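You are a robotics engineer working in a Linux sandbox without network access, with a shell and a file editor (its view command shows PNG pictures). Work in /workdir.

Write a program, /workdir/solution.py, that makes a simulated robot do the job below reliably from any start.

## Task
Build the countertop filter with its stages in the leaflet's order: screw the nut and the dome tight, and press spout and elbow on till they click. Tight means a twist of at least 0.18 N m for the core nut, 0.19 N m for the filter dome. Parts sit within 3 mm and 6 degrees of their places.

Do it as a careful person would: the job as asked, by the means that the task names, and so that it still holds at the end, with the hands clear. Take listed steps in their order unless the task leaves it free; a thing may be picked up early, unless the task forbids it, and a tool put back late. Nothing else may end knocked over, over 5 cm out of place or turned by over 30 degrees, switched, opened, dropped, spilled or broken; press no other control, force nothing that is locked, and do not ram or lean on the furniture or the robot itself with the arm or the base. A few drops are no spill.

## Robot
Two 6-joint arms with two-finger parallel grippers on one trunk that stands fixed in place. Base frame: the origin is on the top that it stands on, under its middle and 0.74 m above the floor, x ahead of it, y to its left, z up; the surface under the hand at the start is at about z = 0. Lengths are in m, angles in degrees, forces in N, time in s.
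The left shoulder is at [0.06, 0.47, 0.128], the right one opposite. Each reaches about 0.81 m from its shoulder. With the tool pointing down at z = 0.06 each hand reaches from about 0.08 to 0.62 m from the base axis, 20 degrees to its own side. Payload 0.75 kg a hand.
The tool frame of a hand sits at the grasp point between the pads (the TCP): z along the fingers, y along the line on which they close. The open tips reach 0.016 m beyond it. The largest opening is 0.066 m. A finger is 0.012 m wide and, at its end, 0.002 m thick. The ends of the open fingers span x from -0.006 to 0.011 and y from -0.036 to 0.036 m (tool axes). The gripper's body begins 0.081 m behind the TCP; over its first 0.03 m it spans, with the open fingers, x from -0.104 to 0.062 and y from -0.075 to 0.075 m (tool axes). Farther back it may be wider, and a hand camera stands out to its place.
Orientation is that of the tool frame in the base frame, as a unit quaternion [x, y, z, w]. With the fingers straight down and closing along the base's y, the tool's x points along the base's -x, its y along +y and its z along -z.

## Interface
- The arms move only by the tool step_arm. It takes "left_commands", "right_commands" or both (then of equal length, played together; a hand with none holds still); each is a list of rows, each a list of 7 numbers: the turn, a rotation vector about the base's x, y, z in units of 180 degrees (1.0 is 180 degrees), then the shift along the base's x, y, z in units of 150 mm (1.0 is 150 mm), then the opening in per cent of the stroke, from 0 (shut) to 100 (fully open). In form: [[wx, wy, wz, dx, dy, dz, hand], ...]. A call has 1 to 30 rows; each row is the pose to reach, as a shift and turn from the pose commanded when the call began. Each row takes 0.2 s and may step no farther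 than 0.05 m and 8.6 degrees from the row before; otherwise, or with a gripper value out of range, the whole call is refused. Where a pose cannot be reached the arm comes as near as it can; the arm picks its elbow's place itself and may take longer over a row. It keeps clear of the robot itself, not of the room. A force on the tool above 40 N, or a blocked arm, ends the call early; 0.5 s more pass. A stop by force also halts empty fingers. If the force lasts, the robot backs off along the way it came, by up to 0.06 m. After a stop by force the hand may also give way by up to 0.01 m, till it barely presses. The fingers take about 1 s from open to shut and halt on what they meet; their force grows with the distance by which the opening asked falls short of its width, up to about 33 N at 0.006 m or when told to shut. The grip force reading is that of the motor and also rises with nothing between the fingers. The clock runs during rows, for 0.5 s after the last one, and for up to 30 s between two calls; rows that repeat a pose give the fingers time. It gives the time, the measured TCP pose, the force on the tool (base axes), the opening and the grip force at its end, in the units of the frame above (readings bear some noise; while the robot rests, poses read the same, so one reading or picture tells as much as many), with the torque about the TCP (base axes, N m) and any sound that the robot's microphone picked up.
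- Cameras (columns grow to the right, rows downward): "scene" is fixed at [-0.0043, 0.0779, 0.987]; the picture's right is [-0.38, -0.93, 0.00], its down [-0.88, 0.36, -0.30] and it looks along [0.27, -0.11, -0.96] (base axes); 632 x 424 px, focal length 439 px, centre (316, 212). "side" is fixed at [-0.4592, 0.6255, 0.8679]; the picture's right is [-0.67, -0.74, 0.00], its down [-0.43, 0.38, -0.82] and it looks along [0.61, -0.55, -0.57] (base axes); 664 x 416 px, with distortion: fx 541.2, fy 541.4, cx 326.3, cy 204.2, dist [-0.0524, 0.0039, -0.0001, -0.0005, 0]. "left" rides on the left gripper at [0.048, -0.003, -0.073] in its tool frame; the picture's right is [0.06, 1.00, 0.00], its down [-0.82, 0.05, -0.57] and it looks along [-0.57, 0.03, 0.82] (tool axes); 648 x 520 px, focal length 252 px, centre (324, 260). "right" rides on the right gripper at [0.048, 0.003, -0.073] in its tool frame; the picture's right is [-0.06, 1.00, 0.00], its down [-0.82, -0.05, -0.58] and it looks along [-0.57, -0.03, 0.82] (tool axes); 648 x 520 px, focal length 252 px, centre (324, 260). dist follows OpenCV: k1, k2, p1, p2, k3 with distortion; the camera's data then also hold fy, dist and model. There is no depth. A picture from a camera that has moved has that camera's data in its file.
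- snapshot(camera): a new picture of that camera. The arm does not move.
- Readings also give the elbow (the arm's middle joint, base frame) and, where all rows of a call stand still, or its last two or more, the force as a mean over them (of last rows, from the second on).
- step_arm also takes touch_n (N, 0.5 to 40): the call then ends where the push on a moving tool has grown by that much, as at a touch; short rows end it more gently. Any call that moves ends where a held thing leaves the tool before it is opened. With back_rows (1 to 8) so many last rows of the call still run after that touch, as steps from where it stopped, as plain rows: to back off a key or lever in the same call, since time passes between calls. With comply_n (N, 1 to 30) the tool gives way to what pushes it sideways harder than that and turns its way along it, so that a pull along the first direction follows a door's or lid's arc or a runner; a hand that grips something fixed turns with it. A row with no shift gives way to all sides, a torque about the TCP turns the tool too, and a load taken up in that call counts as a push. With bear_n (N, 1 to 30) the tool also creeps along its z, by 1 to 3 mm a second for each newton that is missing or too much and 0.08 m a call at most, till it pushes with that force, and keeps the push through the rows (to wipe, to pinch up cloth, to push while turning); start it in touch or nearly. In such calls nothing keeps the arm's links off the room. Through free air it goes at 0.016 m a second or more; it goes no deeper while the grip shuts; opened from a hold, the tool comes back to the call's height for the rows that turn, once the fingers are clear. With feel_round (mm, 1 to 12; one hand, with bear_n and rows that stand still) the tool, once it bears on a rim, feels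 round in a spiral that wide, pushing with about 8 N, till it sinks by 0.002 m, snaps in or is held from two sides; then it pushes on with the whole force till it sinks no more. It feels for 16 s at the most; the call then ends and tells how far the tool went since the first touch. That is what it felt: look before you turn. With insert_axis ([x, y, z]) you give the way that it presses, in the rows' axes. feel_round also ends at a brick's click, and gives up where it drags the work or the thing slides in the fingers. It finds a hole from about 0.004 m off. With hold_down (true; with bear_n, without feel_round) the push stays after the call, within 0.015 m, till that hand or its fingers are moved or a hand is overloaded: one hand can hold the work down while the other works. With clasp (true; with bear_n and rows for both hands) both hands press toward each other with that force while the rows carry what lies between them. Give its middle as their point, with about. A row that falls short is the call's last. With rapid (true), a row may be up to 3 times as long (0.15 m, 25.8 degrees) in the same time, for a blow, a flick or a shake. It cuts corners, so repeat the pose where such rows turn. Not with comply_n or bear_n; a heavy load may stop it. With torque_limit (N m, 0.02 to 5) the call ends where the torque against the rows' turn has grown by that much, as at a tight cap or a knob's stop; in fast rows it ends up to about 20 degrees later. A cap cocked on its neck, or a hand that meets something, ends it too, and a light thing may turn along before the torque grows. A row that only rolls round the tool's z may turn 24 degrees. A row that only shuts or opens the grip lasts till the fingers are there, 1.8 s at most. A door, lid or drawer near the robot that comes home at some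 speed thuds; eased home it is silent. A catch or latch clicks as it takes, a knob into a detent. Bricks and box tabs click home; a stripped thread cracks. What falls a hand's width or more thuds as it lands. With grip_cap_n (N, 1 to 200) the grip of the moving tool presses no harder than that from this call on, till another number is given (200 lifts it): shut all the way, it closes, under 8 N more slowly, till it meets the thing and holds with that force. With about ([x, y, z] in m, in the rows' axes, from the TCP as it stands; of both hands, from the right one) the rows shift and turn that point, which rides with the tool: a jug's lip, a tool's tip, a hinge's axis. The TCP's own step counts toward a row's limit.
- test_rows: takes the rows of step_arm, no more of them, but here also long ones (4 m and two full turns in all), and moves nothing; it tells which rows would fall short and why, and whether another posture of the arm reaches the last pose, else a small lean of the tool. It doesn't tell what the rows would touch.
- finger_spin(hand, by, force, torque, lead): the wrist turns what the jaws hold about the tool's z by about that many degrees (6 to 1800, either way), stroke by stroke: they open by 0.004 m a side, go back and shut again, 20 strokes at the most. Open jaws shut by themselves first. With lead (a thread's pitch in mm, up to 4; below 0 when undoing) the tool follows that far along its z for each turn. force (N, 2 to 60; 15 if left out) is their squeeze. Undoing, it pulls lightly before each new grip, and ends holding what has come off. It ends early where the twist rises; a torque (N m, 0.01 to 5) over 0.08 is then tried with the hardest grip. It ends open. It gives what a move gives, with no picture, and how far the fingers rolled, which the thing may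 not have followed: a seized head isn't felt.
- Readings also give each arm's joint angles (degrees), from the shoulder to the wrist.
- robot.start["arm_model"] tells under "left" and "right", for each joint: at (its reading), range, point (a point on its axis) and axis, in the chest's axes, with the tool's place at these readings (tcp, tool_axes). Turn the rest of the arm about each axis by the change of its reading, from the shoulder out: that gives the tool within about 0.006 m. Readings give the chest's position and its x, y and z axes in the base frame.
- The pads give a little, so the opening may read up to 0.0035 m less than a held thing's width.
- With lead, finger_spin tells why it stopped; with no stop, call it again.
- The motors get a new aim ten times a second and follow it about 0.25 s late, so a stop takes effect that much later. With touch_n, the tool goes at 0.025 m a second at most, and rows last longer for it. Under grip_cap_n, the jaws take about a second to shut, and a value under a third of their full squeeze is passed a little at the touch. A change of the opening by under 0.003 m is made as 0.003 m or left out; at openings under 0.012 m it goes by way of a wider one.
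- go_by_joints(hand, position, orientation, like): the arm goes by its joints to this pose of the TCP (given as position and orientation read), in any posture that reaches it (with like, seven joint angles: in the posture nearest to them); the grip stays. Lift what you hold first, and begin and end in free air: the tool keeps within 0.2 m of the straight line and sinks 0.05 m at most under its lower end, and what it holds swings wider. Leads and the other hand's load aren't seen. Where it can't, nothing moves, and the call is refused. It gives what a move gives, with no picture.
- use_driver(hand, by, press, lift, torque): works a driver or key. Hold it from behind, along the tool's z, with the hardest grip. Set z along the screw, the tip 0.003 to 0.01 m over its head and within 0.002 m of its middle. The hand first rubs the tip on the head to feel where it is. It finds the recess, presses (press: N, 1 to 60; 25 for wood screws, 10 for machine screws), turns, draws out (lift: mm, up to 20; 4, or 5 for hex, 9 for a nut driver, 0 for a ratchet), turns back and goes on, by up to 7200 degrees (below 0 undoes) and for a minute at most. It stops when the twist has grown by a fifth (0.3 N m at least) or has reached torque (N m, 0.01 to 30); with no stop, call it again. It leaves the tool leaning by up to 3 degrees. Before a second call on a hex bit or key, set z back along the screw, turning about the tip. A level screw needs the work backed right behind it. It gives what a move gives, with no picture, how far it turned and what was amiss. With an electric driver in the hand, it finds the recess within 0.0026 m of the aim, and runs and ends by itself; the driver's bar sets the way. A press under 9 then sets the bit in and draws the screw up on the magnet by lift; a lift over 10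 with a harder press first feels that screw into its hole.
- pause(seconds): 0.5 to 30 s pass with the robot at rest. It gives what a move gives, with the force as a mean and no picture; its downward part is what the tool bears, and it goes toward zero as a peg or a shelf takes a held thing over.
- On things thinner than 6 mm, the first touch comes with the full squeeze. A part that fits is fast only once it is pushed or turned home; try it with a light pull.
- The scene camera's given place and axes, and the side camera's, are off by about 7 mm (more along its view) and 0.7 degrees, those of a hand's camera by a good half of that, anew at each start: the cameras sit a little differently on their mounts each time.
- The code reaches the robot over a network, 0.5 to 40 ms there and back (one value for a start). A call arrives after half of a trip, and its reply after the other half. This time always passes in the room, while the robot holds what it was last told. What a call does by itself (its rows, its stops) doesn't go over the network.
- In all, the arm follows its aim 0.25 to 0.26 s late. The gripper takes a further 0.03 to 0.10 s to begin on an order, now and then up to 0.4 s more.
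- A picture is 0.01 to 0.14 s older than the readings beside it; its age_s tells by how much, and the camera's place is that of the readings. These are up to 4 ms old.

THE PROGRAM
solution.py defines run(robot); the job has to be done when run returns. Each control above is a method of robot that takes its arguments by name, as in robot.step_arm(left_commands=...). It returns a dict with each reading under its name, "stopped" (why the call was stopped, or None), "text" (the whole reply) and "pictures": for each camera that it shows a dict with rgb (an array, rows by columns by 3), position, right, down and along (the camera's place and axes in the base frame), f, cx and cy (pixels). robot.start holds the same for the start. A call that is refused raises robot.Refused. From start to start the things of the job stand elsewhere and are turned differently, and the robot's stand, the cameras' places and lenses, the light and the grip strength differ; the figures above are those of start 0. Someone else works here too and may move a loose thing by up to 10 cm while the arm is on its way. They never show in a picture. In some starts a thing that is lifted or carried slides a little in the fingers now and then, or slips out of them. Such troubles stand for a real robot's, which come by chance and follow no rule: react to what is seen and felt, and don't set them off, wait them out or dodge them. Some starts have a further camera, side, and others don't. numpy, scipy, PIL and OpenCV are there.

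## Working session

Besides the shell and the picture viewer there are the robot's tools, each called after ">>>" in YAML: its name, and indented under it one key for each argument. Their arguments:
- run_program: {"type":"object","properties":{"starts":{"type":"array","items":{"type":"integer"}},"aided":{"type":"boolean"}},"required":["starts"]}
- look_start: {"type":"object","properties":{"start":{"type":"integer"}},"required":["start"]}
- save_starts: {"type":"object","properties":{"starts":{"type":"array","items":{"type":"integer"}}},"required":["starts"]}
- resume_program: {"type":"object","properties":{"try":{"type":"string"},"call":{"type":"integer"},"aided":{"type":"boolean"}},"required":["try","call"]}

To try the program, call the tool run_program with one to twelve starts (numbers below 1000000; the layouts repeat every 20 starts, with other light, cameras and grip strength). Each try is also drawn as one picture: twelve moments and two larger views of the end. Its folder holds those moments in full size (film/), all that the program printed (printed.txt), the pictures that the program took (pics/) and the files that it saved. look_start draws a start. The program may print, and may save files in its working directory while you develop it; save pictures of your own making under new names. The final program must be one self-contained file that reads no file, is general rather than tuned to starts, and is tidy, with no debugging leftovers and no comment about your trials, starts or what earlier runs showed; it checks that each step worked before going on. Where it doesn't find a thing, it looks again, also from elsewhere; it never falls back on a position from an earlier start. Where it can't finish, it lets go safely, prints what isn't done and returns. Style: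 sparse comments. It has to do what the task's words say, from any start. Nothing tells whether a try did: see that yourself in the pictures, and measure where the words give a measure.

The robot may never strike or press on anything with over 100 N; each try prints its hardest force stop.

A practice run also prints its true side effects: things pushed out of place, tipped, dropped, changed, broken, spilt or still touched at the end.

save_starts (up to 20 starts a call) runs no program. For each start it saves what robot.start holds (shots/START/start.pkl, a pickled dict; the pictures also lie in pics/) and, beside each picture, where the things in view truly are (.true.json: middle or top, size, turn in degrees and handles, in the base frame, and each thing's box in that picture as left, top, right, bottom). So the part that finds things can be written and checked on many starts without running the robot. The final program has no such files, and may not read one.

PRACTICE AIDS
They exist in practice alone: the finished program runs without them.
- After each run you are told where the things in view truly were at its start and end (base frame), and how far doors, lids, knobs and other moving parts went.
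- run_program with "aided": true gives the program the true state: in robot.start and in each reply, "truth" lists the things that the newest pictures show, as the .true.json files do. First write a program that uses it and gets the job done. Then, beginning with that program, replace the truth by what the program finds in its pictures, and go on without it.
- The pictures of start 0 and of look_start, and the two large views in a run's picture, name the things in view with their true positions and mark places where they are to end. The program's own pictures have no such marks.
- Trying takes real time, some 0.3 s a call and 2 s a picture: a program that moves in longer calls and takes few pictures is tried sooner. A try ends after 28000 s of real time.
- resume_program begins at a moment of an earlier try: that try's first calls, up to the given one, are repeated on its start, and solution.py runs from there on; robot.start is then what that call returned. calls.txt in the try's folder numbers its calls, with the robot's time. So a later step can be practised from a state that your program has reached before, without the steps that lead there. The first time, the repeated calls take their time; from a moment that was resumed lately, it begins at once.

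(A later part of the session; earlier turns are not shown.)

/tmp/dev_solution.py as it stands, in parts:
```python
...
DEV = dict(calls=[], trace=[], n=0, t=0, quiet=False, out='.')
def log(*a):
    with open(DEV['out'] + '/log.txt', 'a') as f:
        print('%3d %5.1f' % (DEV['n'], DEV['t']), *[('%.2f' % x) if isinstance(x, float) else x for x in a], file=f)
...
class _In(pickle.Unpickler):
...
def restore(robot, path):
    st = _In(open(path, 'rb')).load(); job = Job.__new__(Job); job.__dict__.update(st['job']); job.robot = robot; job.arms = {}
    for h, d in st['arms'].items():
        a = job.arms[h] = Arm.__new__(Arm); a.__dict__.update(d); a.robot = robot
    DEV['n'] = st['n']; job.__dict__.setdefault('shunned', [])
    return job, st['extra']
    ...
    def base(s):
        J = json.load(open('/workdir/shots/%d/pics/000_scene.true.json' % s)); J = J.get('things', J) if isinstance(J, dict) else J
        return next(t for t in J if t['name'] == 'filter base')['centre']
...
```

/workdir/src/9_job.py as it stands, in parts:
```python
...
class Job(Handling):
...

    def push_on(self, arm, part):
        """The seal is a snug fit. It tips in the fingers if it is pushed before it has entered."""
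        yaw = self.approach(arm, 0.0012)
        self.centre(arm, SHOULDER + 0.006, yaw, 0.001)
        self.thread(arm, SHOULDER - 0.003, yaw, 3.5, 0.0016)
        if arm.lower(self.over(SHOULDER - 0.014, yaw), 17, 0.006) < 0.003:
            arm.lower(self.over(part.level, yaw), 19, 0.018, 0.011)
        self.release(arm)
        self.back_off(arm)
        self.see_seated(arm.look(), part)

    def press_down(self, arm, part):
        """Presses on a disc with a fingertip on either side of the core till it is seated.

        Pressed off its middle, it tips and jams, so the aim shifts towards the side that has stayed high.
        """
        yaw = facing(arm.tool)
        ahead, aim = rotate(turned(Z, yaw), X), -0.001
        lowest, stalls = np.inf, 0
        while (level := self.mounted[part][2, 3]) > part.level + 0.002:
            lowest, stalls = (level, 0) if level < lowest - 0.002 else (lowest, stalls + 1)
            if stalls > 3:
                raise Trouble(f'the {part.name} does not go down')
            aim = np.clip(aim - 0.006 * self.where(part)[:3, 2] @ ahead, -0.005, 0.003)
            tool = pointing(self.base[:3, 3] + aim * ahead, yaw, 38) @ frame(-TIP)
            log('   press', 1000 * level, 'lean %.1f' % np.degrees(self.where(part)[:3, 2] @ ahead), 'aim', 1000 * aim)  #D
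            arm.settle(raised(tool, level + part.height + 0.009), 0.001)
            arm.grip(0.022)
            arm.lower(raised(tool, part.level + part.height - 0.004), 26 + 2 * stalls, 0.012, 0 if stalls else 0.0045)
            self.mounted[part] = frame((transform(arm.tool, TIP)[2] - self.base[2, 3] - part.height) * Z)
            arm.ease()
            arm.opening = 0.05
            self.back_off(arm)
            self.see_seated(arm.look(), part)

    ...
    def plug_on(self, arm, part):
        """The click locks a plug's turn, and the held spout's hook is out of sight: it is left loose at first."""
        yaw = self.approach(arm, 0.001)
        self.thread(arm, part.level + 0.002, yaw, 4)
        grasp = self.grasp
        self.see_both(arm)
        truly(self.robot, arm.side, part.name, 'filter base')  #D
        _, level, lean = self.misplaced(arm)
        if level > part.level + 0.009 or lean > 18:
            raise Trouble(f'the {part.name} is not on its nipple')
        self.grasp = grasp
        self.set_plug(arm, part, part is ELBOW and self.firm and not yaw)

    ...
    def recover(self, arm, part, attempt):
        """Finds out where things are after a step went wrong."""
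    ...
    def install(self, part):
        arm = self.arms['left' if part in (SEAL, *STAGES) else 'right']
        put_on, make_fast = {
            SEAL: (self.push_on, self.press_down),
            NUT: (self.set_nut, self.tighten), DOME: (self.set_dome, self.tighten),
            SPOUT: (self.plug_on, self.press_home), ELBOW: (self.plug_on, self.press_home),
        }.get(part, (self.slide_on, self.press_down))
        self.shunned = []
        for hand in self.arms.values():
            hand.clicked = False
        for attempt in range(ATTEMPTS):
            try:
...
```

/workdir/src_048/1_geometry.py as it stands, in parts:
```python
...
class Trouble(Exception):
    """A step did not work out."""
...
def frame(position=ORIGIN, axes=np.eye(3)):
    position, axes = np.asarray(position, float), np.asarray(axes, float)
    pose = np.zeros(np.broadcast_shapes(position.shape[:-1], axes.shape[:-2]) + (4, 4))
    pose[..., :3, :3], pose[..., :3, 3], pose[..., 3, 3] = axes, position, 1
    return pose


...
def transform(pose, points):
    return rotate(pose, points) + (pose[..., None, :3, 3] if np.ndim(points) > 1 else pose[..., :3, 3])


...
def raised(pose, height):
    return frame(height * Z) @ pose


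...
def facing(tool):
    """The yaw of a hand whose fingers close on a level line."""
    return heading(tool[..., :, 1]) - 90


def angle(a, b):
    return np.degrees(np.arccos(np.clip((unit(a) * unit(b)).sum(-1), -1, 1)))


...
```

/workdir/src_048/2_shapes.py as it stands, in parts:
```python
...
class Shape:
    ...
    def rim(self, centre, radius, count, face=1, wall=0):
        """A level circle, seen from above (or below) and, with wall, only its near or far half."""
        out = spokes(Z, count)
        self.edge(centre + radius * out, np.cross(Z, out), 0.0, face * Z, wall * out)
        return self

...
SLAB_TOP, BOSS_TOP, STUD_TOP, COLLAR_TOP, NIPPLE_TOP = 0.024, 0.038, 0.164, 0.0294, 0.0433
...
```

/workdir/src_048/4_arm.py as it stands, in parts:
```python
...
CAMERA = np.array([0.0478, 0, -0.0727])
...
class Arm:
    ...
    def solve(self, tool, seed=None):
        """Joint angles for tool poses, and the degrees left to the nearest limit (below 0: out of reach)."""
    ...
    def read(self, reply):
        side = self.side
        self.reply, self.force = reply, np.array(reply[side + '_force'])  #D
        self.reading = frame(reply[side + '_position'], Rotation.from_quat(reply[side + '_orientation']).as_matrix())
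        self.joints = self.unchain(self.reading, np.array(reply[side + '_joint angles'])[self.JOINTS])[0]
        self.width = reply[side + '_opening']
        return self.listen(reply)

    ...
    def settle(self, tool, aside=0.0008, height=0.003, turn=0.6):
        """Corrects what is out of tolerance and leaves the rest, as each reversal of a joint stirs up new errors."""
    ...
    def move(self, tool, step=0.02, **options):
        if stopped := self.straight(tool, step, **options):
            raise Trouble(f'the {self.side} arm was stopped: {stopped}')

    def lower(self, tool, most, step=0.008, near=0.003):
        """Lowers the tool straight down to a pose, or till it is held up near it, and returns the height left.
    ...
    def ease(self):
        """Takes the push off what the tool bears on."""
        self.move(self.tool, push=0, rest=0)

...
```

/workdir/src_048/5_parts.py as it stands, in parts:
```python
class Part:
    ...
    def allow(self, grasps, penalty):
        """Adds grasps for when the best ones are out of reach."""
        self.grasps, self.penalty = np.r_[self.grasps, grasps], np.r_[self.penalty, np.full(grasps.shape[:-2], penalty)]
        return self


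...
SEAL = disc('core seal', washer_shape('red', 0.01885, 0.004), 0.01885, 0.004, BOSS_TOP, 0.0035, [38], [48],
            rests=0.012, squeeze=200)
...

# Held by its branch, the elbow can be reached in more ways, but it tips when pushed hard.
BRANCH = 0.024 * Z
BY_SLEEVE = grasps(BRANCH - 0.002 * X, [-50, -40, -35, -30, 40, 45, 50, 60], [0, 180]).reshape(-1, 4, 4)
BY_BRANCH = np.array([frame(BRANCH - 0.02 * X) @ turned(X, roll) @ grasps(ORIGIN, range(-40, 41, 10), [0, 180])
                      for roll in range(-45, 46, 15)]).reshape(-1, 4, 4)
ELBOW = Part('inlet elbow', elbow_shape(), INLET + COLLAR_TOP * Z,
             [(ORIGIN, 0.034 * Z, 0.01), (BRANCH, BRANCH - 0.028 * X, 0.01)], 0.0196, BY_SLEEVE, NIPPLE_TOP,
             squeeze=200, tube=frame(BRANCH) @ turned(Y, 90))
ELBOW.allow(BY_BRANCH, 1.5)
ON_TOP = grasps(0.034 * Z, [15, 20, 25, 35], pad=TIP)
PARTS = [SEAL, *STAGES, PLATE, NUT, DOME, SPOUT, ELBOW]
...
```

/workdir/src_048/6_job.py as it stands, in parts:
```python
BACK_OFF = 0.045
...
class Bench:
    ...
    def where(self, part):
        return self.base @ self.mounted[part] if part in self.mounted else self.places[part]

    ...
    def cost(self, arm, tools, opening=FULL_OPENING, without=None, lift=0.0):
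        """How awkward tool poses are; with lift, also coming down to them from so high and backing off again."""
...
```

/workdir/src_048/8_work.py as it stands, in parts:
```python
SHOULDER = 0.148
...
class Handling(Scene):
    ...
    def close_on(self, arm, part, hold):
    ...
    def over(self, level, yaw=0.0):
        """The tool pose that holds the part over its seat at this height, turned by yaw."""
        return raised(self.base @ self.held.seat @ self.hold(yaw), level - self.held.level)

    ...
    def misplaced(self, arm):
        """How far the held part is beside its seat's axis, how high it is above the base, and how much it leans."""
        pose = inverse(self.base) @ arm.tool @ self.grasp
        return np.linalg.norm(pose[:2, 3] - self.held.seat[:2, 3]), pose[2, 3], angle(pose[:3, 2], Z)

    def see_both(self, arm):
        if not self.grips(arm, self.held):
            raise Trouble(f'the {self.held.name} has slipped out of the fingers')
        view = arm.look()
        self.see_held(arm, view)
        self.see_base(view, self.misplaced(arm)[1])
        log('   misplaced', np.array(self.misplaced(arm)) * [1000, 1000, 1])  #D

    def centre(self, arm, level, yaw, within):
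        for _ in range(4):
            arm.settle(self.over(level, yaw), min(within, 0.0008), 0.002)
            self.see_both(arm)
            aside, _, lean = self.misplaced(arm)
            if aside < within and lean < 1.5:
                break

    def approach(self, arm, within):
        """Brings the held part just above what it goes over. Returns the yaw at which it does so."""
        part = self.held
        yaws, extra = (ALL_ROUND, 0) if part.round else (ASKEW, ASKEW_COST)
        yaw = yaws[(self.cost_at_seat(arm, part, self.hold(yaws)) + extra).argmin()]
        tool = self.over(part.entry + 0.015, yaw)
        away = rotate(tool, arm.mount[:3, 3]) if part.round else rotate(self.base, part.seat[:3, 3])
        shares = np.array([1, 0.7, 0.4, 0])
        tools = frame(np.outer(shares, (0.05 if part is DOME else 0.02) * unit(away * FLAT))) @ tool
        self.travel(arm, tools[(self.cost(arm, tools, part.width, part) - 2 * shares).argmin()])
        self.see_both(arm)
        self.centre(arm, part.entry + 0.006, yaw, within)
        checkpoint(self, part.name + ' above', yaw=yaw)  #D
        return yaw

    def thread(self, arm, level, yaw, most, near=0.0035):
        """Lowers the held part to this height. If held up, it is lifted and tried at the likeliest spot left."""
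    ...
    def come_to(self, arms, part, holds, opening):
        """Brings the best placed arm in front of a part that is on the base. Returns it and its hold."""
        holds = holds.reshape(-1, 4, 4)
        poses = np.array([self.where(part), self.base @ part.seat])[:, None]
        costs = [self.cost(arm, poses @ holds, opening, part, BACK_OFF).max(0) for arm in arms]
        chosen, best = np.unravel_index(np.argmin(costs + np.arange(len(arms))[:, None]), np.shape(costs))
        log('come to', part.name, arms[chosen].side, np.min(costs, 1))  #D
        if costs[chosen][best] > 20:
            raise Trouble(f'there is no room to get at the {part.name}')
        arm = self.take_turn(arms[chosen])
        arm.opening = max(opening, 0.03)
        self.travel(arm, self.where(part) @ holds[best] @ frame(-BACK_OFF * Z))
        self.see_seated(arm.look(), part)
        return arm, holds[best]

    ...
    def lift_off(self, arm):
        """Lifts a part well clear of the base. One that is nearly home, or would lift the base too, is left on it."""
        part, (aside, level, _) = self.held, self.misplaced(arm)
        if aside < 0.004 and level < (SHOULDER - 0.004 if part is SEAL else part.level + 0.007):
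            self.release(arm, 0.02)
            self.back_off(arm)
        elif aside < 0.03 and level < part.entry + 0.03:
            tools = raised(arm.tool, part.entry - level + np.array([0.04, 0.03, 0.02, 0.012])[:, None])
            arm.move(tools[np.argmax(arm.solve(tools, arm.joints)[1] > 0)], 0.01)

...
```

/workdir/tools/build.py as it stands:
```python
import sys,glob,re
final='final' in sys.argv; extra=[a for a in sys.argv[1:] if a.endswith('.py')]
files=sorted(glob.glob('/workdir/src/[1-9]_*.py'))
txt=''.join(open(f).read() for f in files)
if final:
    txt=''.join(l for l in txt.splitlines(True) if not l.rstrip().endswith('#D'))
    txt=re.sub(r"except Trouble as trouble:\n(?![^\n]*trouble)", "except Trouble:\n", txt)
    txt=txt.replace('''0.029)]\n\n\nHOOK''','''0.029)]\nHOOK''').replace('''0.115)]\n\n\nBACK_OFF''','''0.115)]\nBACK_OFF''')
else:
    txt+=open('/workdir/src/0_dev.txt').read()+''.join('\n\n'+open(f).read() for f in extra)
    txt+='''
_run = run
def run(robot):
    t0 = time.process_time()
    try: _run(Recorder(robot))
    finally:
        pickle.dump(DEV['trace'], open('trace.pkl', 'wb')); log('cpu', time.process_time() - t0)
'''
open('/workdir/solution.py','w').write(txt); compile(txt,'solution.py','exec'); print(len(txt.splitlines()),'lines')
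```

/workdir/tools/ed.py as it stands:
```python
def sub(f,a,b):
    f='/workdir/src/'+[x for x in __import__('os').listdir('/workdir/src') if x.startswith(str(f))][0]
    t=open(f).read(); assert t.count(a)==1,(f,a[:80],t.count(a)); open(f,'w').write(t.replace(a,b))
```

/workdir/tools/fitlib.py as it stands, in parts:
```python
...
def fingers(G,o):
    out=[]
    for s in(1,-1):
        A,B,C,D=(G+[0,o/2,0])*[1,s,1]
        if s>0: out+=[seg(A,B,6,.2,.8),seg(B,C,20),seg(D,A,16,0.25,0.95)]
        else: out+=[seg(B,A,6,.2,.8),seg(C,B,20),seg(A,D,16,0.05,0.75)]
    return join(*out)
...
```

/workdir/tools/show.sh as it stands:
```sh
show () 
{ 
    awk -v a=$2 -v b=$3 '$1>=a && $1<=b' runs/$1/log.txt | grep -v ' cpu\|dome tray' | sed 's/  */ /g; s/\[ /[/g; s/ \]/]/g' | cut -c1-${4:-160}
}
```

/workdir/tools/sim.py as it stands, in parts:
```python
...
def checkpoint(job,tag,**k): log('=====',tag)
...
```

```bash
cd /workdir; cp -r src src_050; cat > /tmp/e.py <<'EOF'
exec(open('/workdir/tools/ed.py').read())
sub(8, '''        part = self.held
        odds, shift = bell''', '''        part, axis = self.held, self.grasp[:3, 2]
        odds, shift = bell''')
sub(8, '''                self.see_both(arm)
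            arm.settle(frame(shift)''', '''                self.see_both(arm)
            if angle(self.grasp[:3, 2], axis) > 24:
                raise Trouble(f'the {part.name} has tipped in the fingers')
            arm.settle(frame(shift)''')
sub(8, '''        poses = np.array([self.where(part), self.base @ part.seat])[:, None]
        costs = [self.cost(arm, poses @ holds, opening, part, BACK_OFF).max(0) for arm in arms]
        chosen, best = np.unravel_index(np.argmin(costs + np.arange(len(arms))[:, None]), np.shape(costs))
''', '''        tools = np.array([self.where(part), self.base @ part.seat])[:, None] @ holds
        costs = np.array([self.cost(arm, tools, opening, part, BACK_OFF).max(0) for arm in arms])
        if not part.round:  # Turning it the right way must not take the wrist past its limit.
            costs[np.array([np.ptp(arm.solve(tools)[0], axis=0).max(-1) > 150 for arm in arms])] = np.inf
        chosen, best = np.unravel_index(np.argmin(costs + np.arange(len(arms))[:, None]), costs.shape)
''')
sub(8, "if costs[chosen][best] > 20:", "if costs[chosen, best] > 20:")
sub(8, '''        """Lifts a part well clear of the base. One that is nearly home, or would lift the base too, is left on it."""''',
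 '''        """Lifts a part well clear of the base. One that is nearly home is left on it, as is the seal on the stud."""''')
sub(8, "if aside < 0.004 and level < (SHOULDER - 0.004 if part is SEAL else part.level + 0.007):",
       "if aside < 0.008 and level < (STUD_TOP - 0.005 if part is SEAL else part.level + 0.007):")
sub(5, '''ELBOW.allow(BY_BRANCH, 1.5)
''', '''END_ON = angle(transform(BY_BRANCH, CAMERA) - 0.017 * Z, Z) < 22
ELBOW.allow(BY_BRANCH[~END_ON], 1.5).allow(BY_BRANCH[END_ON], 2.7)
''')
sub(5, '''but it tips when pushed hard.
''', '''but it tips when pushed hard.
# Where the camera then sees its sleeve end on, it is hard to tell how it sits in the fingers.
''')
EOF
python3 /tmp/e.py
cat > exp/a1.py <<'EOF'
def truly(*a): pass
def run(robot):
    job, extra = restore(robot, '/workdir/runs/050_start324/ck_054_core_seal_above.pkl')
    arm = job.arms['left']; yaw = extra['yaw']
    job.centre(arm, SHOULDER + 0.006, yaw, 0.001)
    arm.lower(frame([0.0015, 0.001, 0]) @ job.over(SHOULDER - 0.008, yaw), 9, 0.004, 0.0016)
    arm.ease(); arm.move(raised(arm.tool, 0.006), 0.003)
    try:
        job.see_both(arm)
        job.recover(arm, SEAL, 1)
        checkpoint(job, 'released')
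        job.install(SEAL)
    except Trouble as t:
        log('END', t); print(t)
EOF
python3 tools/build.py exp/a1.py
```

```text
1945 lines
```

>>> resume_program:
  try: "050_start324"
  call: 54

```text
start 324: the program ran to its end; ended at 377 s after 188 calls; force stops 0; side effects: none; picture: runs/051_start324/film.png
truly, at the start (base frame, m): filter base middle [0.355, -0.043, 0.082], turned 96.0 degrees; core seal middle [0.298, 0.195, 0.014], turned 89.0 degrees; sediment stage middle [0.347, 0.13, 0.014], turned 89.0 degrees; alloy stage middle [0.259, 0.261, 0.014], turned 89.0 degrees; carbon stage middle [0.418, 0.193, 0.014], turned 89.0 degrees; mineral stage middle [0.257, 0.131, 0.014], turned 89.0 degrees; stone stage middle [0.349, 0.26, 0.014], turned 89.0 degrees; pressure plate middle [0.235, -0.239, 0.016], turned 83.0 degrees; core nut middle [0.228, -0.304, 0.011], turned -97.0 degrees; filter dome middle [0.388, -0.273, 0.086], turned -97.0 degrees; spout middle [0.347, -0.379, 0.075], turned -97.0 degrees; inlet elbow middle [0.255, -0.374, 0.021], turned -97.0 degrees; stage tray middle [0.343, 0.195, 0.007], turned -91.0 degrees; dome tray middle [0.312, -0.314, 0.016], turned -97.0 degrees; red tea towel middle [0.336, 0.425, 0.022], its own corners [[0.377, 0.407, 0.001], [0.431, 0.338, 0.044], [0.276, 0.401, 0.001], [0.337, 0.542, 0.001]], 21% lying open; countertop filter leaflet middle [0.595, -0.055, 0.133], turned -90.0 degrees
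truly, at the end (base frame, m): filter base middle [0.351, -0.048, 0.082], turned 100.0 degrees; core seal middle [0.351, -0.048, 0.04], turned -180.0 degrees; sediment stage middle [0.347, 0.13, 0.014], turned 89.0 degrees; alloy stage middle [0.259, 0.261, 0.014], turned 89.0 degrees; carbon stage middle [0.418, 0.193, 0.014], turned 89.0 degrees; mineral stage middle [0.257, 0.131, 0.014], turned 89.0 degrees; stone stage middle [0.349, 0.26, 0.014], turned 89.0 degrees; pressure plate middle [0.235, -0.239, 0.016], turned 83.0 degrees; core nut middle [0.228, -0.304, 0.011], turned -97.0 degrees; filter dome middle [0.388, -0.273, 0.086], turned -97.0 degrees; spout middle [0.347, -0.379, 0.075], turned -97.0 degrees; inlet elbow middle [0.255, -0.374, 0.021], turned -97.0 degrees; stage tray middle [0.343, 0.195, 0.007], turned -91.0 degrees; countertop filter leaflet middle [0.595, -0.055, 0.133], turned -90.0 degrees; dome tray middle [0.312, -0.314, 0.016], turned -97.0 degrees
```

```bash
cd /workdir; . tools/show.sh; show 051_start324 50 260 150
```

```text
 59 95.3 settle 5 [-0.55 -0.48 -0.49] [-0.25 -0.35 -0.3]
 60 95.3 held q 0.87 n 76 c 0.35 [0.12 -0.02 -0.18] tilt [0.11 -0.05] yaw -0.0 turned [0.05 0.11 -0.04]
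 60 95.3 base q 0.91 n 120 c 0.32 [360.5 -47.09 -0.29] tilt [0.01 0.1] yaw 95.1 moved [-0.07 0.24 -0.06]
 60 95.3 misplaced [1.43 154.24 0.56]
 66 102.0 settle 5 [-1.15 -0.65 -0.64] [0.6 0.5 0.11]
 67 102.0 held q 0.79 n 76 c 0.33 [0. 0.02 0.] tilt [-0.04 -0.] yaw -0.0 turned [0. -0.04 -0.]
 67 102.0 base q 0.92 n 118 c 0.33 [360.72 -47.17 -0.43] tilt [-0.04 0.07] yaw 95.1 moved [0.2 -0.33 -0.14]
 67 102.0 misplaced [1.83 154.33 0.81]
 72 107.5 settle 5 [0.43 -0.52 1.6] [-0.14 -0.26 0.14]
 73 107.5 held q 0.82 n 76 c 0.36 [0.04 0. -0.07] tilt [0.02 -0.04] yaw -0.0 turned [0.04 0.02 -0.03]
 73 107.5 base q 0.91 n 129 c 0.32 [360.44 -47.47 -0.33] tilt [0.01 0.12] yaw 95.1 moved [-0.18 -0.48 0.1]
 73 107.5 misplaced [0.71 151.88 0.25]
 73 107.5 lower 11.88 push -0.6 [1.37 1.72] [-0.07 -0.24 0.01] [6.9 -9.7 -0.1] 36.00
 74 109.6 lower 8.37 push 0.1 [1.47 -1.81] [-0.04 -0.15 0.3] [4.1 -6.4 -1.5] 36.00
 75 111.0 lower 8.52 push 1.8 [-0.07 -0.59] [0.4 0.02 0.06] [-4.8 5.4 3.4] 36.00
 76 112.3 lower 8.41 push 1.9 [0.14 -0.13] [0.27 0.11 -0.41] [0. 2.9 9.2] 36.00
 77 113.5 lower 8.36 push 6.6 [0.37 0.16] [0.03 0.23 0.16] [-7.3 12.5 9.4] 36.00
 78 114.4 lower 8.14 push 9.3 [0.6 0.37] [-0.15 -0.05 0.36] [-5.8 11.2 11.8] 36.00
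 81 117.3 held q 0.80 n 76 c 0.37 [-0.1 0. 0.15] tilt [0.3 0.13] yaw 0.1 turned [-0.13 0.3 0.1]
 81 117.3 base q 0.95 n 128 c 0.33 [360.56 -47.47 -0.35] tilt [0.01 0.15] yaw 95.0 moved [0.09 -0.32 -0.02]
 81 117.3 misplaced [1.5 149.51 0.86]
 86 123.6 travel left [200. 460. 288.] margin 8.6 [33.59 74.3] 21
 88 128.6 base [361.12 -47. -0.35] 95.88 [0.76, 0.76, 0.76] [0.03 -0.04 0.06]
 88 128.6 filter dome [395. -277.]
 88 128.6 sediment stage [353. 128.]
 88 128.6 alloy stage [263. 257.]
 88 128.6 carbon stage [422. 191.]
 88 128.6 mineral stage [263. 128.]
 88 128.6 stone stage [353. 257.]
 88 128.6 inlet elbow [260. -373.]
 88 128.6 core nut [236. -310.]
 88 128.6 pressure plate [242. -244.]
 88 128.6 travel left [319.91 20.98 205.81] margin 50.0 [77.25 75.05] 21
 90 143.4 base q 0.95 n 229 c 0.53 [361.07 -47.03 -0.33] tilt [-0.05 0.07] yaw 95.1 moved [-0.05 -0.03 0.02]
 90 143.4 seated q 0.87 n 78 c 0.49 [361.63 -47.85 144.91] tilt [8.71 -9.54] yaw 94.4 off [0.56 -0.82 107.24] [9.62 8.79 0.]
 90 143.4 ===== released
 90 143.4 come to core seal left [1.76]
 90 143.4 travel left [384.4 -20.17 188.68] margin 9.1 [68.8 34.07] 14
 92 147.9 base q 0.95 n 155 c 0.43 [361.09 -47.22 -0.01] tilt [-0.01 0.2] yaw 95.0 moved [0.02 -0.19 0.32]
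 92 147.9 seated q 0.84 n 77 c 0.48 [360.94 -47.84 145.06] tilt [8.51 -9.28] yaw 94.3 off [-0.14 -0.61 107.07] [9.35 8.58 -0.]
 92 147.9 press 145.07 lean 5.1 aim -1.53
 98 154.7 settle 5 [-1.46 -1.28 -0.39] [-0.28 0.18 -0.49]
 99 156.1 lower 120.04 push -1.3 [-1.06 -2.07] [-0.5 0.39 -0.3] [-1.5 0.3 -3.9] 22.30
100 157.4 lower 115.46 push 3.5 [-1.51 0.89] [0.61 0.04 -0.39] [0.7 0.5 5.9] 22.60
101 158.6 lower 112.55 push 6.8 [-0.85 0.61] [0.48 -0.27 -0.11] [-6.3 9.4 3.5] 22.30
102 159.9 lower 111.65 push 11.9 [-0.23 3.32] [1.41 -0.16 -0.24] [2.1 -0.2 13.6] 22.30
103 161.1 lower 104.82 push 13.3 [12. 9.92] [0.68 -0.94 1.38] [-5.8 2.3 9.3] 22.60
104 162.8 lower 105.01 push 18.9 [10.53 8.62] [1.65 -0.09 1.1] [0.2 -5.4 14.] 22.60
105 165.0 lower 103.25 push 22.6 [12.71 11.35] [1.42 -0.86 1.52] [-5.5 0.1 18.4] 22.90
106 166.9 lower 102.56 push 25.8 [14.03 11.64] [1.29 -0.56 1.31] [3.6 -11.3 19.] 22.90
109 170.7 base q 0.95 n 112 c 0.33 [360.81 -47.25 -0.35] tilt [0.08 0.23] yaw 95.0 moved [-0.27 -0.03 -0.34]
109 170.7 (wide search, near had 0.54)
109 170.7 seated q 0.86 n 76 c 0.25 [360.35 -48.02 142.57] tilt [-3.99 -25.] yaw 96.5 off [-0.46 -0.77 104.92] [25.89 -4.13 0.]
109 170.7 press 142.92 lean 24.5 aim -4.10
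114 177.0 settle 5 [-0.75 -0.56 0.13] [0.34 -0.22 -0.08]
115 178.1 lower 119.02 push -0.1 [-1.31 -0.97] [0.23 0.14 -0.11] [4.2 -5.3 -1.9] 22.30
116 179.5 lower 112.22 push 2.4 [5.17 4.38] [0.53 -0.44 0.18] [1.5 -2.4 4.9] 22.30
117 180.8 lower 109.34 push 4.3 [6.24 5.83] [1.49 -0.07 0.54] [4.4 -10.3 11.1] 22.60
118 182.6 lower 109.19 push 8.9 [7.97 5.29] [0.89 -0.35 0.87] [-3.4 -1.2 10.2] 22.30
119 184.4 lower 108.77 push 13.3 [7.37 6.67] [0.99 -0.24 1.] [-1. -5.3 16.1] 22.60
120 186.3 lower 109.00 push 18.1 [9.26 4.49] [0.81 -0.36 1.05] [2.9 -10.2 17.9] 22.30
121 188.3 lower 108.26 push 22.4 [9.46 4.38] [0.61 -0.57 1.32] [-3.6 1.6 24.8] 22.90
122 190.0 lower 107.95 push 26.0 [9.29 4.32] [1.12 -0.86 1.31] [3.9 -5.8 36.5] 22.90
125 193.9 base q 0.96 n 136 c 0.33 [360.78 -47.26 -0.09] tilt [0.04 0.23] yaw 94.9 moved [-0.04 -0.01 0.26]
125 193.9 (wide search, near had 0.54)
125 193.9 seated q 0.74 n 80 c 0.25 [360.15 -48.84 142.32] tilt [-4.72 -23.54] yaw 96.5 off [-0.63 -1.59 104.41] [24.29 -4.87 0.01]
125 193.9 press 142.41 lean 23.5 aim -5.00
127 197.7 settle 2 [-0.18 0.35 1.06] [-0.18 0.01 -0.22]
128 198.8 lower 116.47 push -0.5 [-0.38 0.84] [-0.12 -0.08 -0.19] [-8.3 11. -2.7] 22.00
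129 200.2 lower 110.31 push 3.1 [6.32 6.51] [0.97 -0.56 0.34] [3.2 -6.5 7.7] 22.00
130 201.7 lower 108.54 push 7.8 [6.2 6.59] [1.89 -0.42 0.25] [-1.6 -3. 10.] 22.00
131 203.5 lower 108.59 push 12.4 [7.75 6.43] [1.19 -0.82 0.47] [0.1 -3.1 13.4] 22.00
132 205.4 lower 108.22 push 16.8 [6.97 7.51] [1.05 -1.07 0.43] [-1.7 -2.2 14.7] 22.30
133 207.4 lower 108.62 push 21.6 [9.47 5.51] [0.8 -1.02 0.67] [3.1 -9.8 18.9] 22.00
134 209.3 lower 108.63 push 25.8 [9.49 5.49] [0.57 -0.99 0.87] [-3. -3.6 20.7] 22.00
135 211.3 lower 108.63 push 28.4 [9.49 5.49] [0.57 -0.99 0.87] [-5.9 4.1 19.9] 22.00
138 215.2 base q 0.99 n 119 c 0.32 [360.71 -47.22 -0.4] tilt [0.03 0.2] yaw 94.9 moved [-0.06 0.04 -0.31]
138 215.2 (wide search, near had 0.58)
138 215.2 seated q 0.84 n 79 c 0.54 [360.38 -48.11 142.26] tilt [-9.13 -20.58] yaw 96.9 off [-0.33 -0.89 104.67] [21.14 -9.38 0.01]
138 215.2 press 142.67 lean 22.5 aim -5.00
144 222.9 settle 5 [-1.4 -1.64 1.06] [0.22 0.16 -0.08]
145 224.0 lower 117.18 push 0.1 [-1.31 -1.64] [0.42 0.25 -0.21] [9.7 -12.5 1.4] 22.00
146 225.4 lower 111.82 push 3.2 [3.9 3.02] [0.79 0.13 0.2] [-1.3 -0.6 4.] 22.00
147 226.7 lower 109.18 push 7.6 [6.59 6.5] [1.54 -0.03 0.41] [2.5 -7.7 12.4] 22.00
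148 228.5 lower 108.80 push 12.0 [7.53 7.03] [0.83 -0.65 1.] [-5.6 3.2 9.3] 22.30
149 230.4 lower 109.04 push 16.8 [9.63 5.45] [0.66 -0.54 0.69] [-0.3 -3.8 11.7] 22.30
150 232.4 lower 106.40 push 20.1 [13.79 9.46] [0.7 -0.76 1.36] [1.4 -7.6 18.7] 22.60
151 234.1 lower 103.04 push 24.1 [14.27 13.59] [1.97 -0.1 1.51] [5.1 -13.2 27.7] 22.30
152 236.9 lower 102.78 push 28.6 [15.26 12.99] [1.85 -0.3 1.59] [-3.6 -5.5 16.7] 23.20
155 240.8 base q 0.98 n 112 c 0.27 [360.71 -47. -0.41] tilt [0.04 0.26] yaw 94.9 moved [-0. 0.22 -0.01]
155 240.8 seated q 0.55 n 76 c 0.36 [360.82 -47.9 140.88] tilt [-1.57 -20.97] yaw 95.6 off [0.11 -0.9 103.29] [21.47 -1.61 -0.01]
155 240.8 press 141.29 lean 19.8 aim -5.00
159 246.3 settle 4 [-0.41 -0.74 2.49] [-0.15 -0.33 0.04]
160 247.5 lower 115.11 push 0.2 [1.7 -2.06] [-0.43 -0.28 0.51] [4.2 -5.5 -0.9] 22.60
161 248.8 lower 112.33 push 4.5 [8.33 3.39] [0.84 -0.86 0.63] [-0.1 0.7 12.1] 24.10
162 250.6 lower 112.07 push 9.1 [8.77 3.86] [0.44 -0.67 0.7] [-6.8 6.8 11.9] 23.80
163 252.3 lower 111.22 push 13.3 [9.27 5.13] [0.36 -1.02 0.66] [-3.4 3.4 16.9] 23.80
164 253.9 lower 109.19 push 18.0 [11.46 7.16] [1.33 -0.64 0.81] [-1.1 -1.1 24.7] 22.60
165 256.1 lower 107.99 push 22.0 [12.28 8.99] [0.81 -1.17 1.27] [-6.5 5.5 21.3] 22.90
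166 257.9 lower 107.40 push 27.2 [12.64 9.55] [1.59 -0.21 0.7] [1.7 -6.6 26.4] 22.60
167 260.3 lower 107.42 push 31.7 [12.44 9.7] [1.17 -1.24 1.26] [-13.5 12.3 27.8] 22.90
170 264.5 base q 0.94 n 130 c 0.37 [356.12 -52.28 -0.18] tilt [0.06 0.22] yaw 99.8 moved [-4.59 -5.28 0.23]
170 264.5 (wide search, near had 0.57)
170 264.5 seated q 0.86 n 79 c 0.55 [355.82 -52.97 143.08] tilt [7.37 -25.33] yaw 99.0 off [-0.3 -0.69 105.26] [26.32 7.66 0.01]
170 264.5 TROUBLE the core seal does not go down
172 267.9 travel left [200. 460. 288.] margin 6.2 [31.19 74.18] 22
174 273.1 base [356.57 -51.9 -0.18] 100.75 [0.76, 0.76, 0.76] [0.03 -0.04 0.03]
174 273.1 filter dome [395. -280.]
174 273.1 sediment stage [353. 128.]
174 273.1 alloy stage [263. 257.]
174 273.1 carbon stage [422. 191.]
174 273.1 mineral stage [263. 128.]
174 273.1 stone stage [353. 257.]
174 273.1 inlet elbow [260. -373.]
174 273.1 core nut [236. -310.]
174 273.1 pressure plate [242. -244.]
174 273.1 travel left [316.09 16.51 205.98] margin 48.8 [78.78 73.78] 22
176 289.1 base q 0.97 n 204 c 0.50 [356.52 -52.01 -0.11] tilt [-0.05 0.08] yaw 99.9 moved [-0.04 -0.1 0.08]
176 289.1 (wide search, near had 0.62)
176 289.1 seated q 0.77 n 77 c 0.25 [357.18 -53.06 143.08] tilt [7.48 -25.7] yaw 99.1 off [0.66 -1.05 105.19] [26.74 7.78 -0.01]
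176 289.1 come to core seal left [1.97]
176 289.1 travel left [330.22 -55.48 192.76] margin 5.9 [71.81 30.86] 8
178 292.9 base q 0.94 n 196 c 0.53 [355.63 -52.23 -0.06] tilt [-0.03 -0.03] yaw 99.9 moved [-0.89 -0.22 0.05]
178 292.9 seated q 0.86 n 76 c 0.48 [356.54 -52.53 143.39] tilt [7.61 -25.46] yaw 99.1 off [0.91 -0.3 105.45] [26.47 7.91 0.]
178 292.9 press 143.45 lean 20.5 aim -3.15
181 297.4 settle 3 [-0.75 -0.29 0.34] [0.18 -0.1 -0.02]
182 298.7 lower 118.31 push 0.1 [-0.86 -0.48] [0.28 -0.13 0.02] [2.9 -8.8 0.9] 21.70
183 300.1 lower 115.69 push 4.2 [1.97 3.27] [0.76 0.81 0.39] [1.7 -4.3 6.9] 21.50
184 301.4 lower 114.07 push 8.2 [2.02 2.93] [0.36 0.32 0.47] [-2.8 4. 5.4] 21.50
185 302.8 lower 108.93 push 11.2 [-7.59 0.08] [0.51 0.99 -0.16] [4.4 -5.9 14.5] 21.70
186 304.1 lower 108.56 push 16.3 [-8.08 -0.25] [1.22 1.61 -0.26] [6.4 -6.3 19.4] 21.20
187 305.9 lower 108.61 push 20.9 [-8.21 -0.14] [0.51 1.12 -0.42] [1.7 1.9 16.7] 21.70
188 307.7 lower 108.55 push 25.4 [-8.48 -0.49] [0.66 0.84 -0.32] [9.3 -10.8 17.4] 22.60
191 311.6 base q 0.94 n 131 c 0.46 [356.22 -52.15 -0.36] tilt [0.02 -0.01] yaw 100.1 moved [0.59 0.08 -0.3]
191 311.6 seated q 0.81 n 77 c 0.50 [356.49 -52.56 142.33] tilt [14.7 -8.94] yaw 98.7 off [0.27 -0.41 104.69] [9.08 14.93 -0.]
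191 311.6 press 142.69 lean 17.2 aim -4.95
193 314.6 settle 2 [-0.13 -0.03 -0.54] [0.05 -0.21 -0.18]
194 315.7 lower 117.78 push 0.2 [-0.53 -0.17] [-0.19 -0.53 -0.09] [-4.4 11. -2.1] 21.70
195 317.1 lower 110.63 push 2.2 [-2.96 1.47] [0.64 0.99 0.14] [2.5 -4.7 5.4] 21.50
196 318.4 lower 110.07 push 5.8 [-3.15 2.79] [1.29 1.31 -0.08] [5.4 -8.2 11.8] 21.70
197 319.8 lower 106.78 push 9.0 [-0.53 0.12] [0.08 -0.06 -0.31] [0.7 4.2 8.8] 21.70
198 321.2 lower 105.49 push 13.8 [-0.16 0.23] [0.42 0.86 0.18] [-0.1 0. 20.8] 21.70
199 322.3 lower 105.42 push 18.5 [-0.1 0.4] [0.06 0.54 -0.13] [-1.7 4.7 17.3] 21.70
200 323.5 lower 105.16 push 22.9 [-0.18 0.46] [-0.13 0.16 -0.28] [-2.4 8. 20.3] 21.70
201 324.6 lower 105.06 push 27.5 [-0.17 0.34] [0.19 0.22 -0.06] [7.3 -14.6 27.5] 21.70
204 328.3 base q 0.93 n 187 c 0.53 [356.18 -52.21 0.08] tilt [-0.07 -0.01] yaw 100.0 moved [-0.04 -0.06 0.44]
204 328.3 seated q 0.83 n 75 c 0.64 [356.44 -52.35 139.03] tilt [-10.65 7.47] yaw 99.3 off [0.26 -0.13 100.94] [-7.54 -10.74 0.]
204 328.3 press 138.94 lean -13.0 aim -3.59
206 331.6 settle 2 [-0.11 -0.24 -0.88] [-0.09 -0.43 -0.33]
207 332.8 lower 114.70 push 0.2 [-0.64 -0.36] [-0.15 -0.26 -0.35] [-4.5 9.6 -1.2] 21.70
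208 334.1 lower 105.36 push 1.2 [-1.1 1.35] [-0. -0.11 -0.04] [-1. 2.3 4.3] 21.70
209 335.5 lower 105.12 push 5.3 [-1.11 1.01] [1.12 1.03 0.13] [0. -2.1 11.7] 21.70
210 336.6 lower 105.14 push 9.9 [-1.12 1.28] [0.59 0.76 -0.01] [-2. 3. 10.3] 21.70
211 337.8 lower 105.07 push 14.6 [-1.15 1.32] [0.39 0.59 0.1] [-2.4 1.7 17.2] 21.70
212 338.9 lower 104.77 push 19.1 [-1.07 1.54] [0.03 0.54 -0.01] [-3.4 7.7 19.1] 21.70
213 340.1 lower 103.69 push 23.2 [-0.8 1.61] [-0.06 0.61 0.33] [5. -13.6 21.] 21.70
214 341.4 lower 103.14 push 26.0 [-0.72 1.41] [0.59 0.92 0.09] [4.1 -11. 26.4] 21.70
217 345.1 base q 0.89 n 171 c 0.48 [356.28 -52.07 -0.04] tilt [0.03 -0.08] yaw 100.1 moved [0.1 0.14 -0.12]
217 345.1 seated q 0.79 n 75 c 0.57 [356.55 -52.09 136.78] tilt [-10.47 7.34] yaw 99.4 off [0.27 -0.02 98.82] [-7.41 -10.56 0.]
217 345.1 press 136.82 lean -12.8 aim -2.25
223 352.4 settle 5 [-0.34 0.07 0.87] [-0.17 -0.09 0.19]
224 353.6 lower 110.27 push -1.2 [0.46 -0.45] [-0.23 -0.18 0.3] [3.8 -9.5 -0.5] 22.00
225 354.9 lower 103.33 push 2.4 [0.5 0.61] [0.05 0.46 0.27] [-0.5 -1.2 10.5] 22.00
226 356.5 lower 102.49 push 5.0 [0.2 0.89] [1.03 0.84 0.24] [-5. 8.9 10.7] 22.00
227 357.7 lower 102.44 push 9.6 [0.05 1.11] [0.65 0.21 -0.3] [-4. 6.5 14.] 22.00
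228 358.8 lower 97.44 push 12.1 [0.28 1.01] [-0.13 -0.2 -0.27] [-5.2 10.7 16.9] 22.00
229 360.2 lower 86.31 push 12.4 [0.67 1.13] [0.16 0.07 0.05] [-2.2 1.8 19.8] 22.00
230 361.5 lower 73.03 push 11.9 [0.78 1.28] [0.01 0.07 -0.09] [-3. 2.3 19.5] 22.00
231 362.9 lower 61.54 push 12.1 [0.43 1.7] [-0.04 -0.02 -0.21] [-3.6 3.4 20.] 22.00
232 364.2 lower 53.01 push 13.6 [0.1 1.8] [0.2 0.23 -0.12] [-3.9 2.7 24.7] 22.00
233 365.6 lower 36.64 push 11.6 [0.3 1.8] [0.03 -0.21 0.17] [-1.5 -0.6 17.1] 22.00
234 366.9 lower 24.17 push 11.4 [0.63 1.72] [0.16 0.11 0.19] [-2.6 -0.3 18.5] 22.00
235 368.3 lower 14.40 push 12.4 [0.69 1.56] [0.33 0.12 0.27] [-1.1 0.7 19.7] 22.00
236 369.7 lower 4.70 push 13.4 [-0.19 2.17] [0.54 0.41 0.12] [-2.7 -0.2 23.5] 22.00
237 371.0 lower 4.61 push 15.5 [-0.08 2.19] [0.61 0.27 0.17] [-5.5 4.7 25.6] 22.00
238 372.2 lower 4.61 push 20.0 [0.02 2.18] [0.61 0.27 0.17] [-3.8 5.7 26.1] 22.00
239 373.3 lower 4.62 push 24.6 [0.06 2.31] [0.54 0.17 0.29] [-5.2 8.7 30.7] 22.00
242 377.1 base q 0.92 n 193 c 0.56 [356. -52.45 0.35] tilt [0. 0.02] yaw 100.0 moved [-0.28 -0.38 0.38]
242 377.1 seated q 0.77 n 77 c 0.42 [356.42 -52.95 38.38] tilt [0.58 -0.31] yaw 100.0 off [0.42 -0.5 0.03] [0.31 0.58 0.]
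```

```bash
cd /workdir; cat > /tmp/e.py <<'EOF'
exec(open('/workdir/tools/ed.py').read())
sub(9, '''    def push_on(self, arm, part):
        """The seal is a snug fit. It tips in the fingers if it is pushed before it has entered."""
        yaw = self.approach(arm, 0.0012)
        self.centre(arm, SHOULDER + 0.006, yaw, 0.001)
        self.thread(''', '''    def push_on(self, arm, part):
        yaw = self.approach(arm, 0.0012)
        self.centre(arm, SHOULDER + 0.006, yaw, 0.001)
        self.push_along(arm, part, yaw)

    def push_along(self, arm, part, yaw):
        """The seal is a snug fit. It tips in the fingers if it is pushed before it has entered."""
        self.thread(''')
sub(9, '''    def press_down(self, arm, part):
''', '''    def seat_seal(self, arm, part):
        """While it is on the core's shoulder, the seal would tip under the fingertips, so it is taken by its rim."""
        if self.mounted[part][2, 3] > SHOULDER - 0.008:
            self.close_on(arm, part, self.come_to([arm], part, part.grasps, part.width + 0.02)[1])
            self.see_both(arm)
            arm.settle(self.over(self.misplaced(arm)[1], yaw := facing(arm.tool)), 0.001)
            self.push_along(arm, part, yaw)
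        self.press_down(arm, part)

    def press_down(self, arm, part):
''')
sub(9, "SEAL: (self.push_on, self.press_down),", "SEAL: (self.push_on, self.seat_seal),")
EOF
python3 /tmp/e.py
cat > exp/a1.py <<'EOF'
def truly(*a): pass
def run(robot):
    job, extra = restore(robot, '/workdir/runs/051_start324/ck_090_released.pkl')
    arm = job.arms['left']
    try:
        if robot.start['t'] > 200:
            DEV['n'] = 169; arm.read(robot.start); arm.opening = 0.05; arm.lead = np.zeros(6)
            job.recover(arm, SEAL, 1)
        job.install(SEAL)
    except Trouble as t:
        log('END', t); print(t)
EOF
python3 tools/build.py exp/a1.py; sed -n '88,92p;167,171p' runs/051_start324/calls.txt
```

```text
1954 lines
88 128.7 s snapshot
89 143.4 s step_arm
90 143.4 s snapshot
91 147.9 s step_arm
92 147.9 s snapshot
167 260.3 s step_arm
168 262.7 s step_arm
169 264.5 s step_arm
170 264.5 s snapshot
171 266.9 s step_arm
```

>>> resume_program:
  try: "051_start324"
  call: 90

```text
start 324: the program ran to its end; ended at 268 s after 82 calls; force stops 1, the hardest at 46 N; side effects: none; picture: runs/052_start324/film.png
truly, at the start (base frame, m): filter base middle [0.355, -0.043, 0.082], turned 96.0 degrees; core seal middle [0.298, 0.195, 0.014], turned 89.0 degrees; sediment stage middle [0.347, 0.13, 0.014], turned 89.0 degrees; alloy stage middle [0.259, 0.261, 0.014], turned 89.0 degrees; carbon stage middle [0.418, 0.193, 0.014], turned 89.0 degrees; mineral stage middle [0.257, 0.131, 0.014], turned 89.0 degrees; stone stage middle [0.349, 0.26, 0.014], turned 89.0 degrees; pressure plate middle [0.235, -0.239, 0.016], turned 83.0 degrees; core nut middle [0.228, -0.304, 0.011], turned -97.0 degrees; filter dome middle [0.388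, -0.273, 0.086], turned -97.0 degrees; spout middle [0.347, -0.379, 0.075], turned -97.0 degrees; inlet elbow middle [0.255, -0.374, 0.021], turned -97.0 degrees; stage tray middle [0.343, 0.195, 0.007], turned -91.0 degrees; dome tray middle [0.312, -0.314, 0.016], turned -97.0 degrees; red tea towel middle [0.336, 0.425, 0.022], its own corners [[0.377, 0.407, 0.001], [0.431, 0.338, 0.044], [0.276, 0.401, 0.001], [0.337, 0.542, 0.001]], 21% lying open; countertop filter leaflet middle [0.595, -0.055, 0.133], turned -90.0 degrees
truly, at the end (base frame, m): filter base middle [0.356, -0.043, 0.082], turned 95.0 degrees; core seal middle [0.356, -0.043, 0.04], turned 170.0 degrees; sediment stage middle [0.347, 0.13, 0.014], turned 89.0 degrees; alloy stage middle [0.259, 0.261, 0.014], turned 89.0 degrees; carbon stage middle [0.418, 0.193, 0.014], turned 89.0 degrees; mineral stage middle [0.257, 0.131, 0.014], turned 89.0 degrees; stone stage middle [0.349, 0.26, 0.014], turned 89.0 degrees; pressure plate middle [0.235, -0.239, 0.016], turned 83.0 degrees; core nut middle [0.228, -0.304, 0.011], turned -97.0 degrees; filter dome middle [0.388, -0.273, 0.086], turned -97.0 degrees; spout middle [0.347, -0.379, 0.075], turned -97.0 degrees; inlet elbow middle [0.255, -0.374, 0.021], turned -97.0 degrees; stage tray middle [0.343, 0.195, 0.007], turned -91.0 degrees; countertop filter leaflet middle [0.595, -0.055, 0.133], turned -90.0 degrees; dome tray middle [0.312, -0.314, 0.016], turned -97.0 degrees; red tea towel middle [0.336, 0.425, 0.022], its own corners [[0.377, 0.407, 0.001], [0.431, 0.338, 0.044], [0.276, 0.401, 0.001], [0.337, 0.542, 0.001]], 21% lying open
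```

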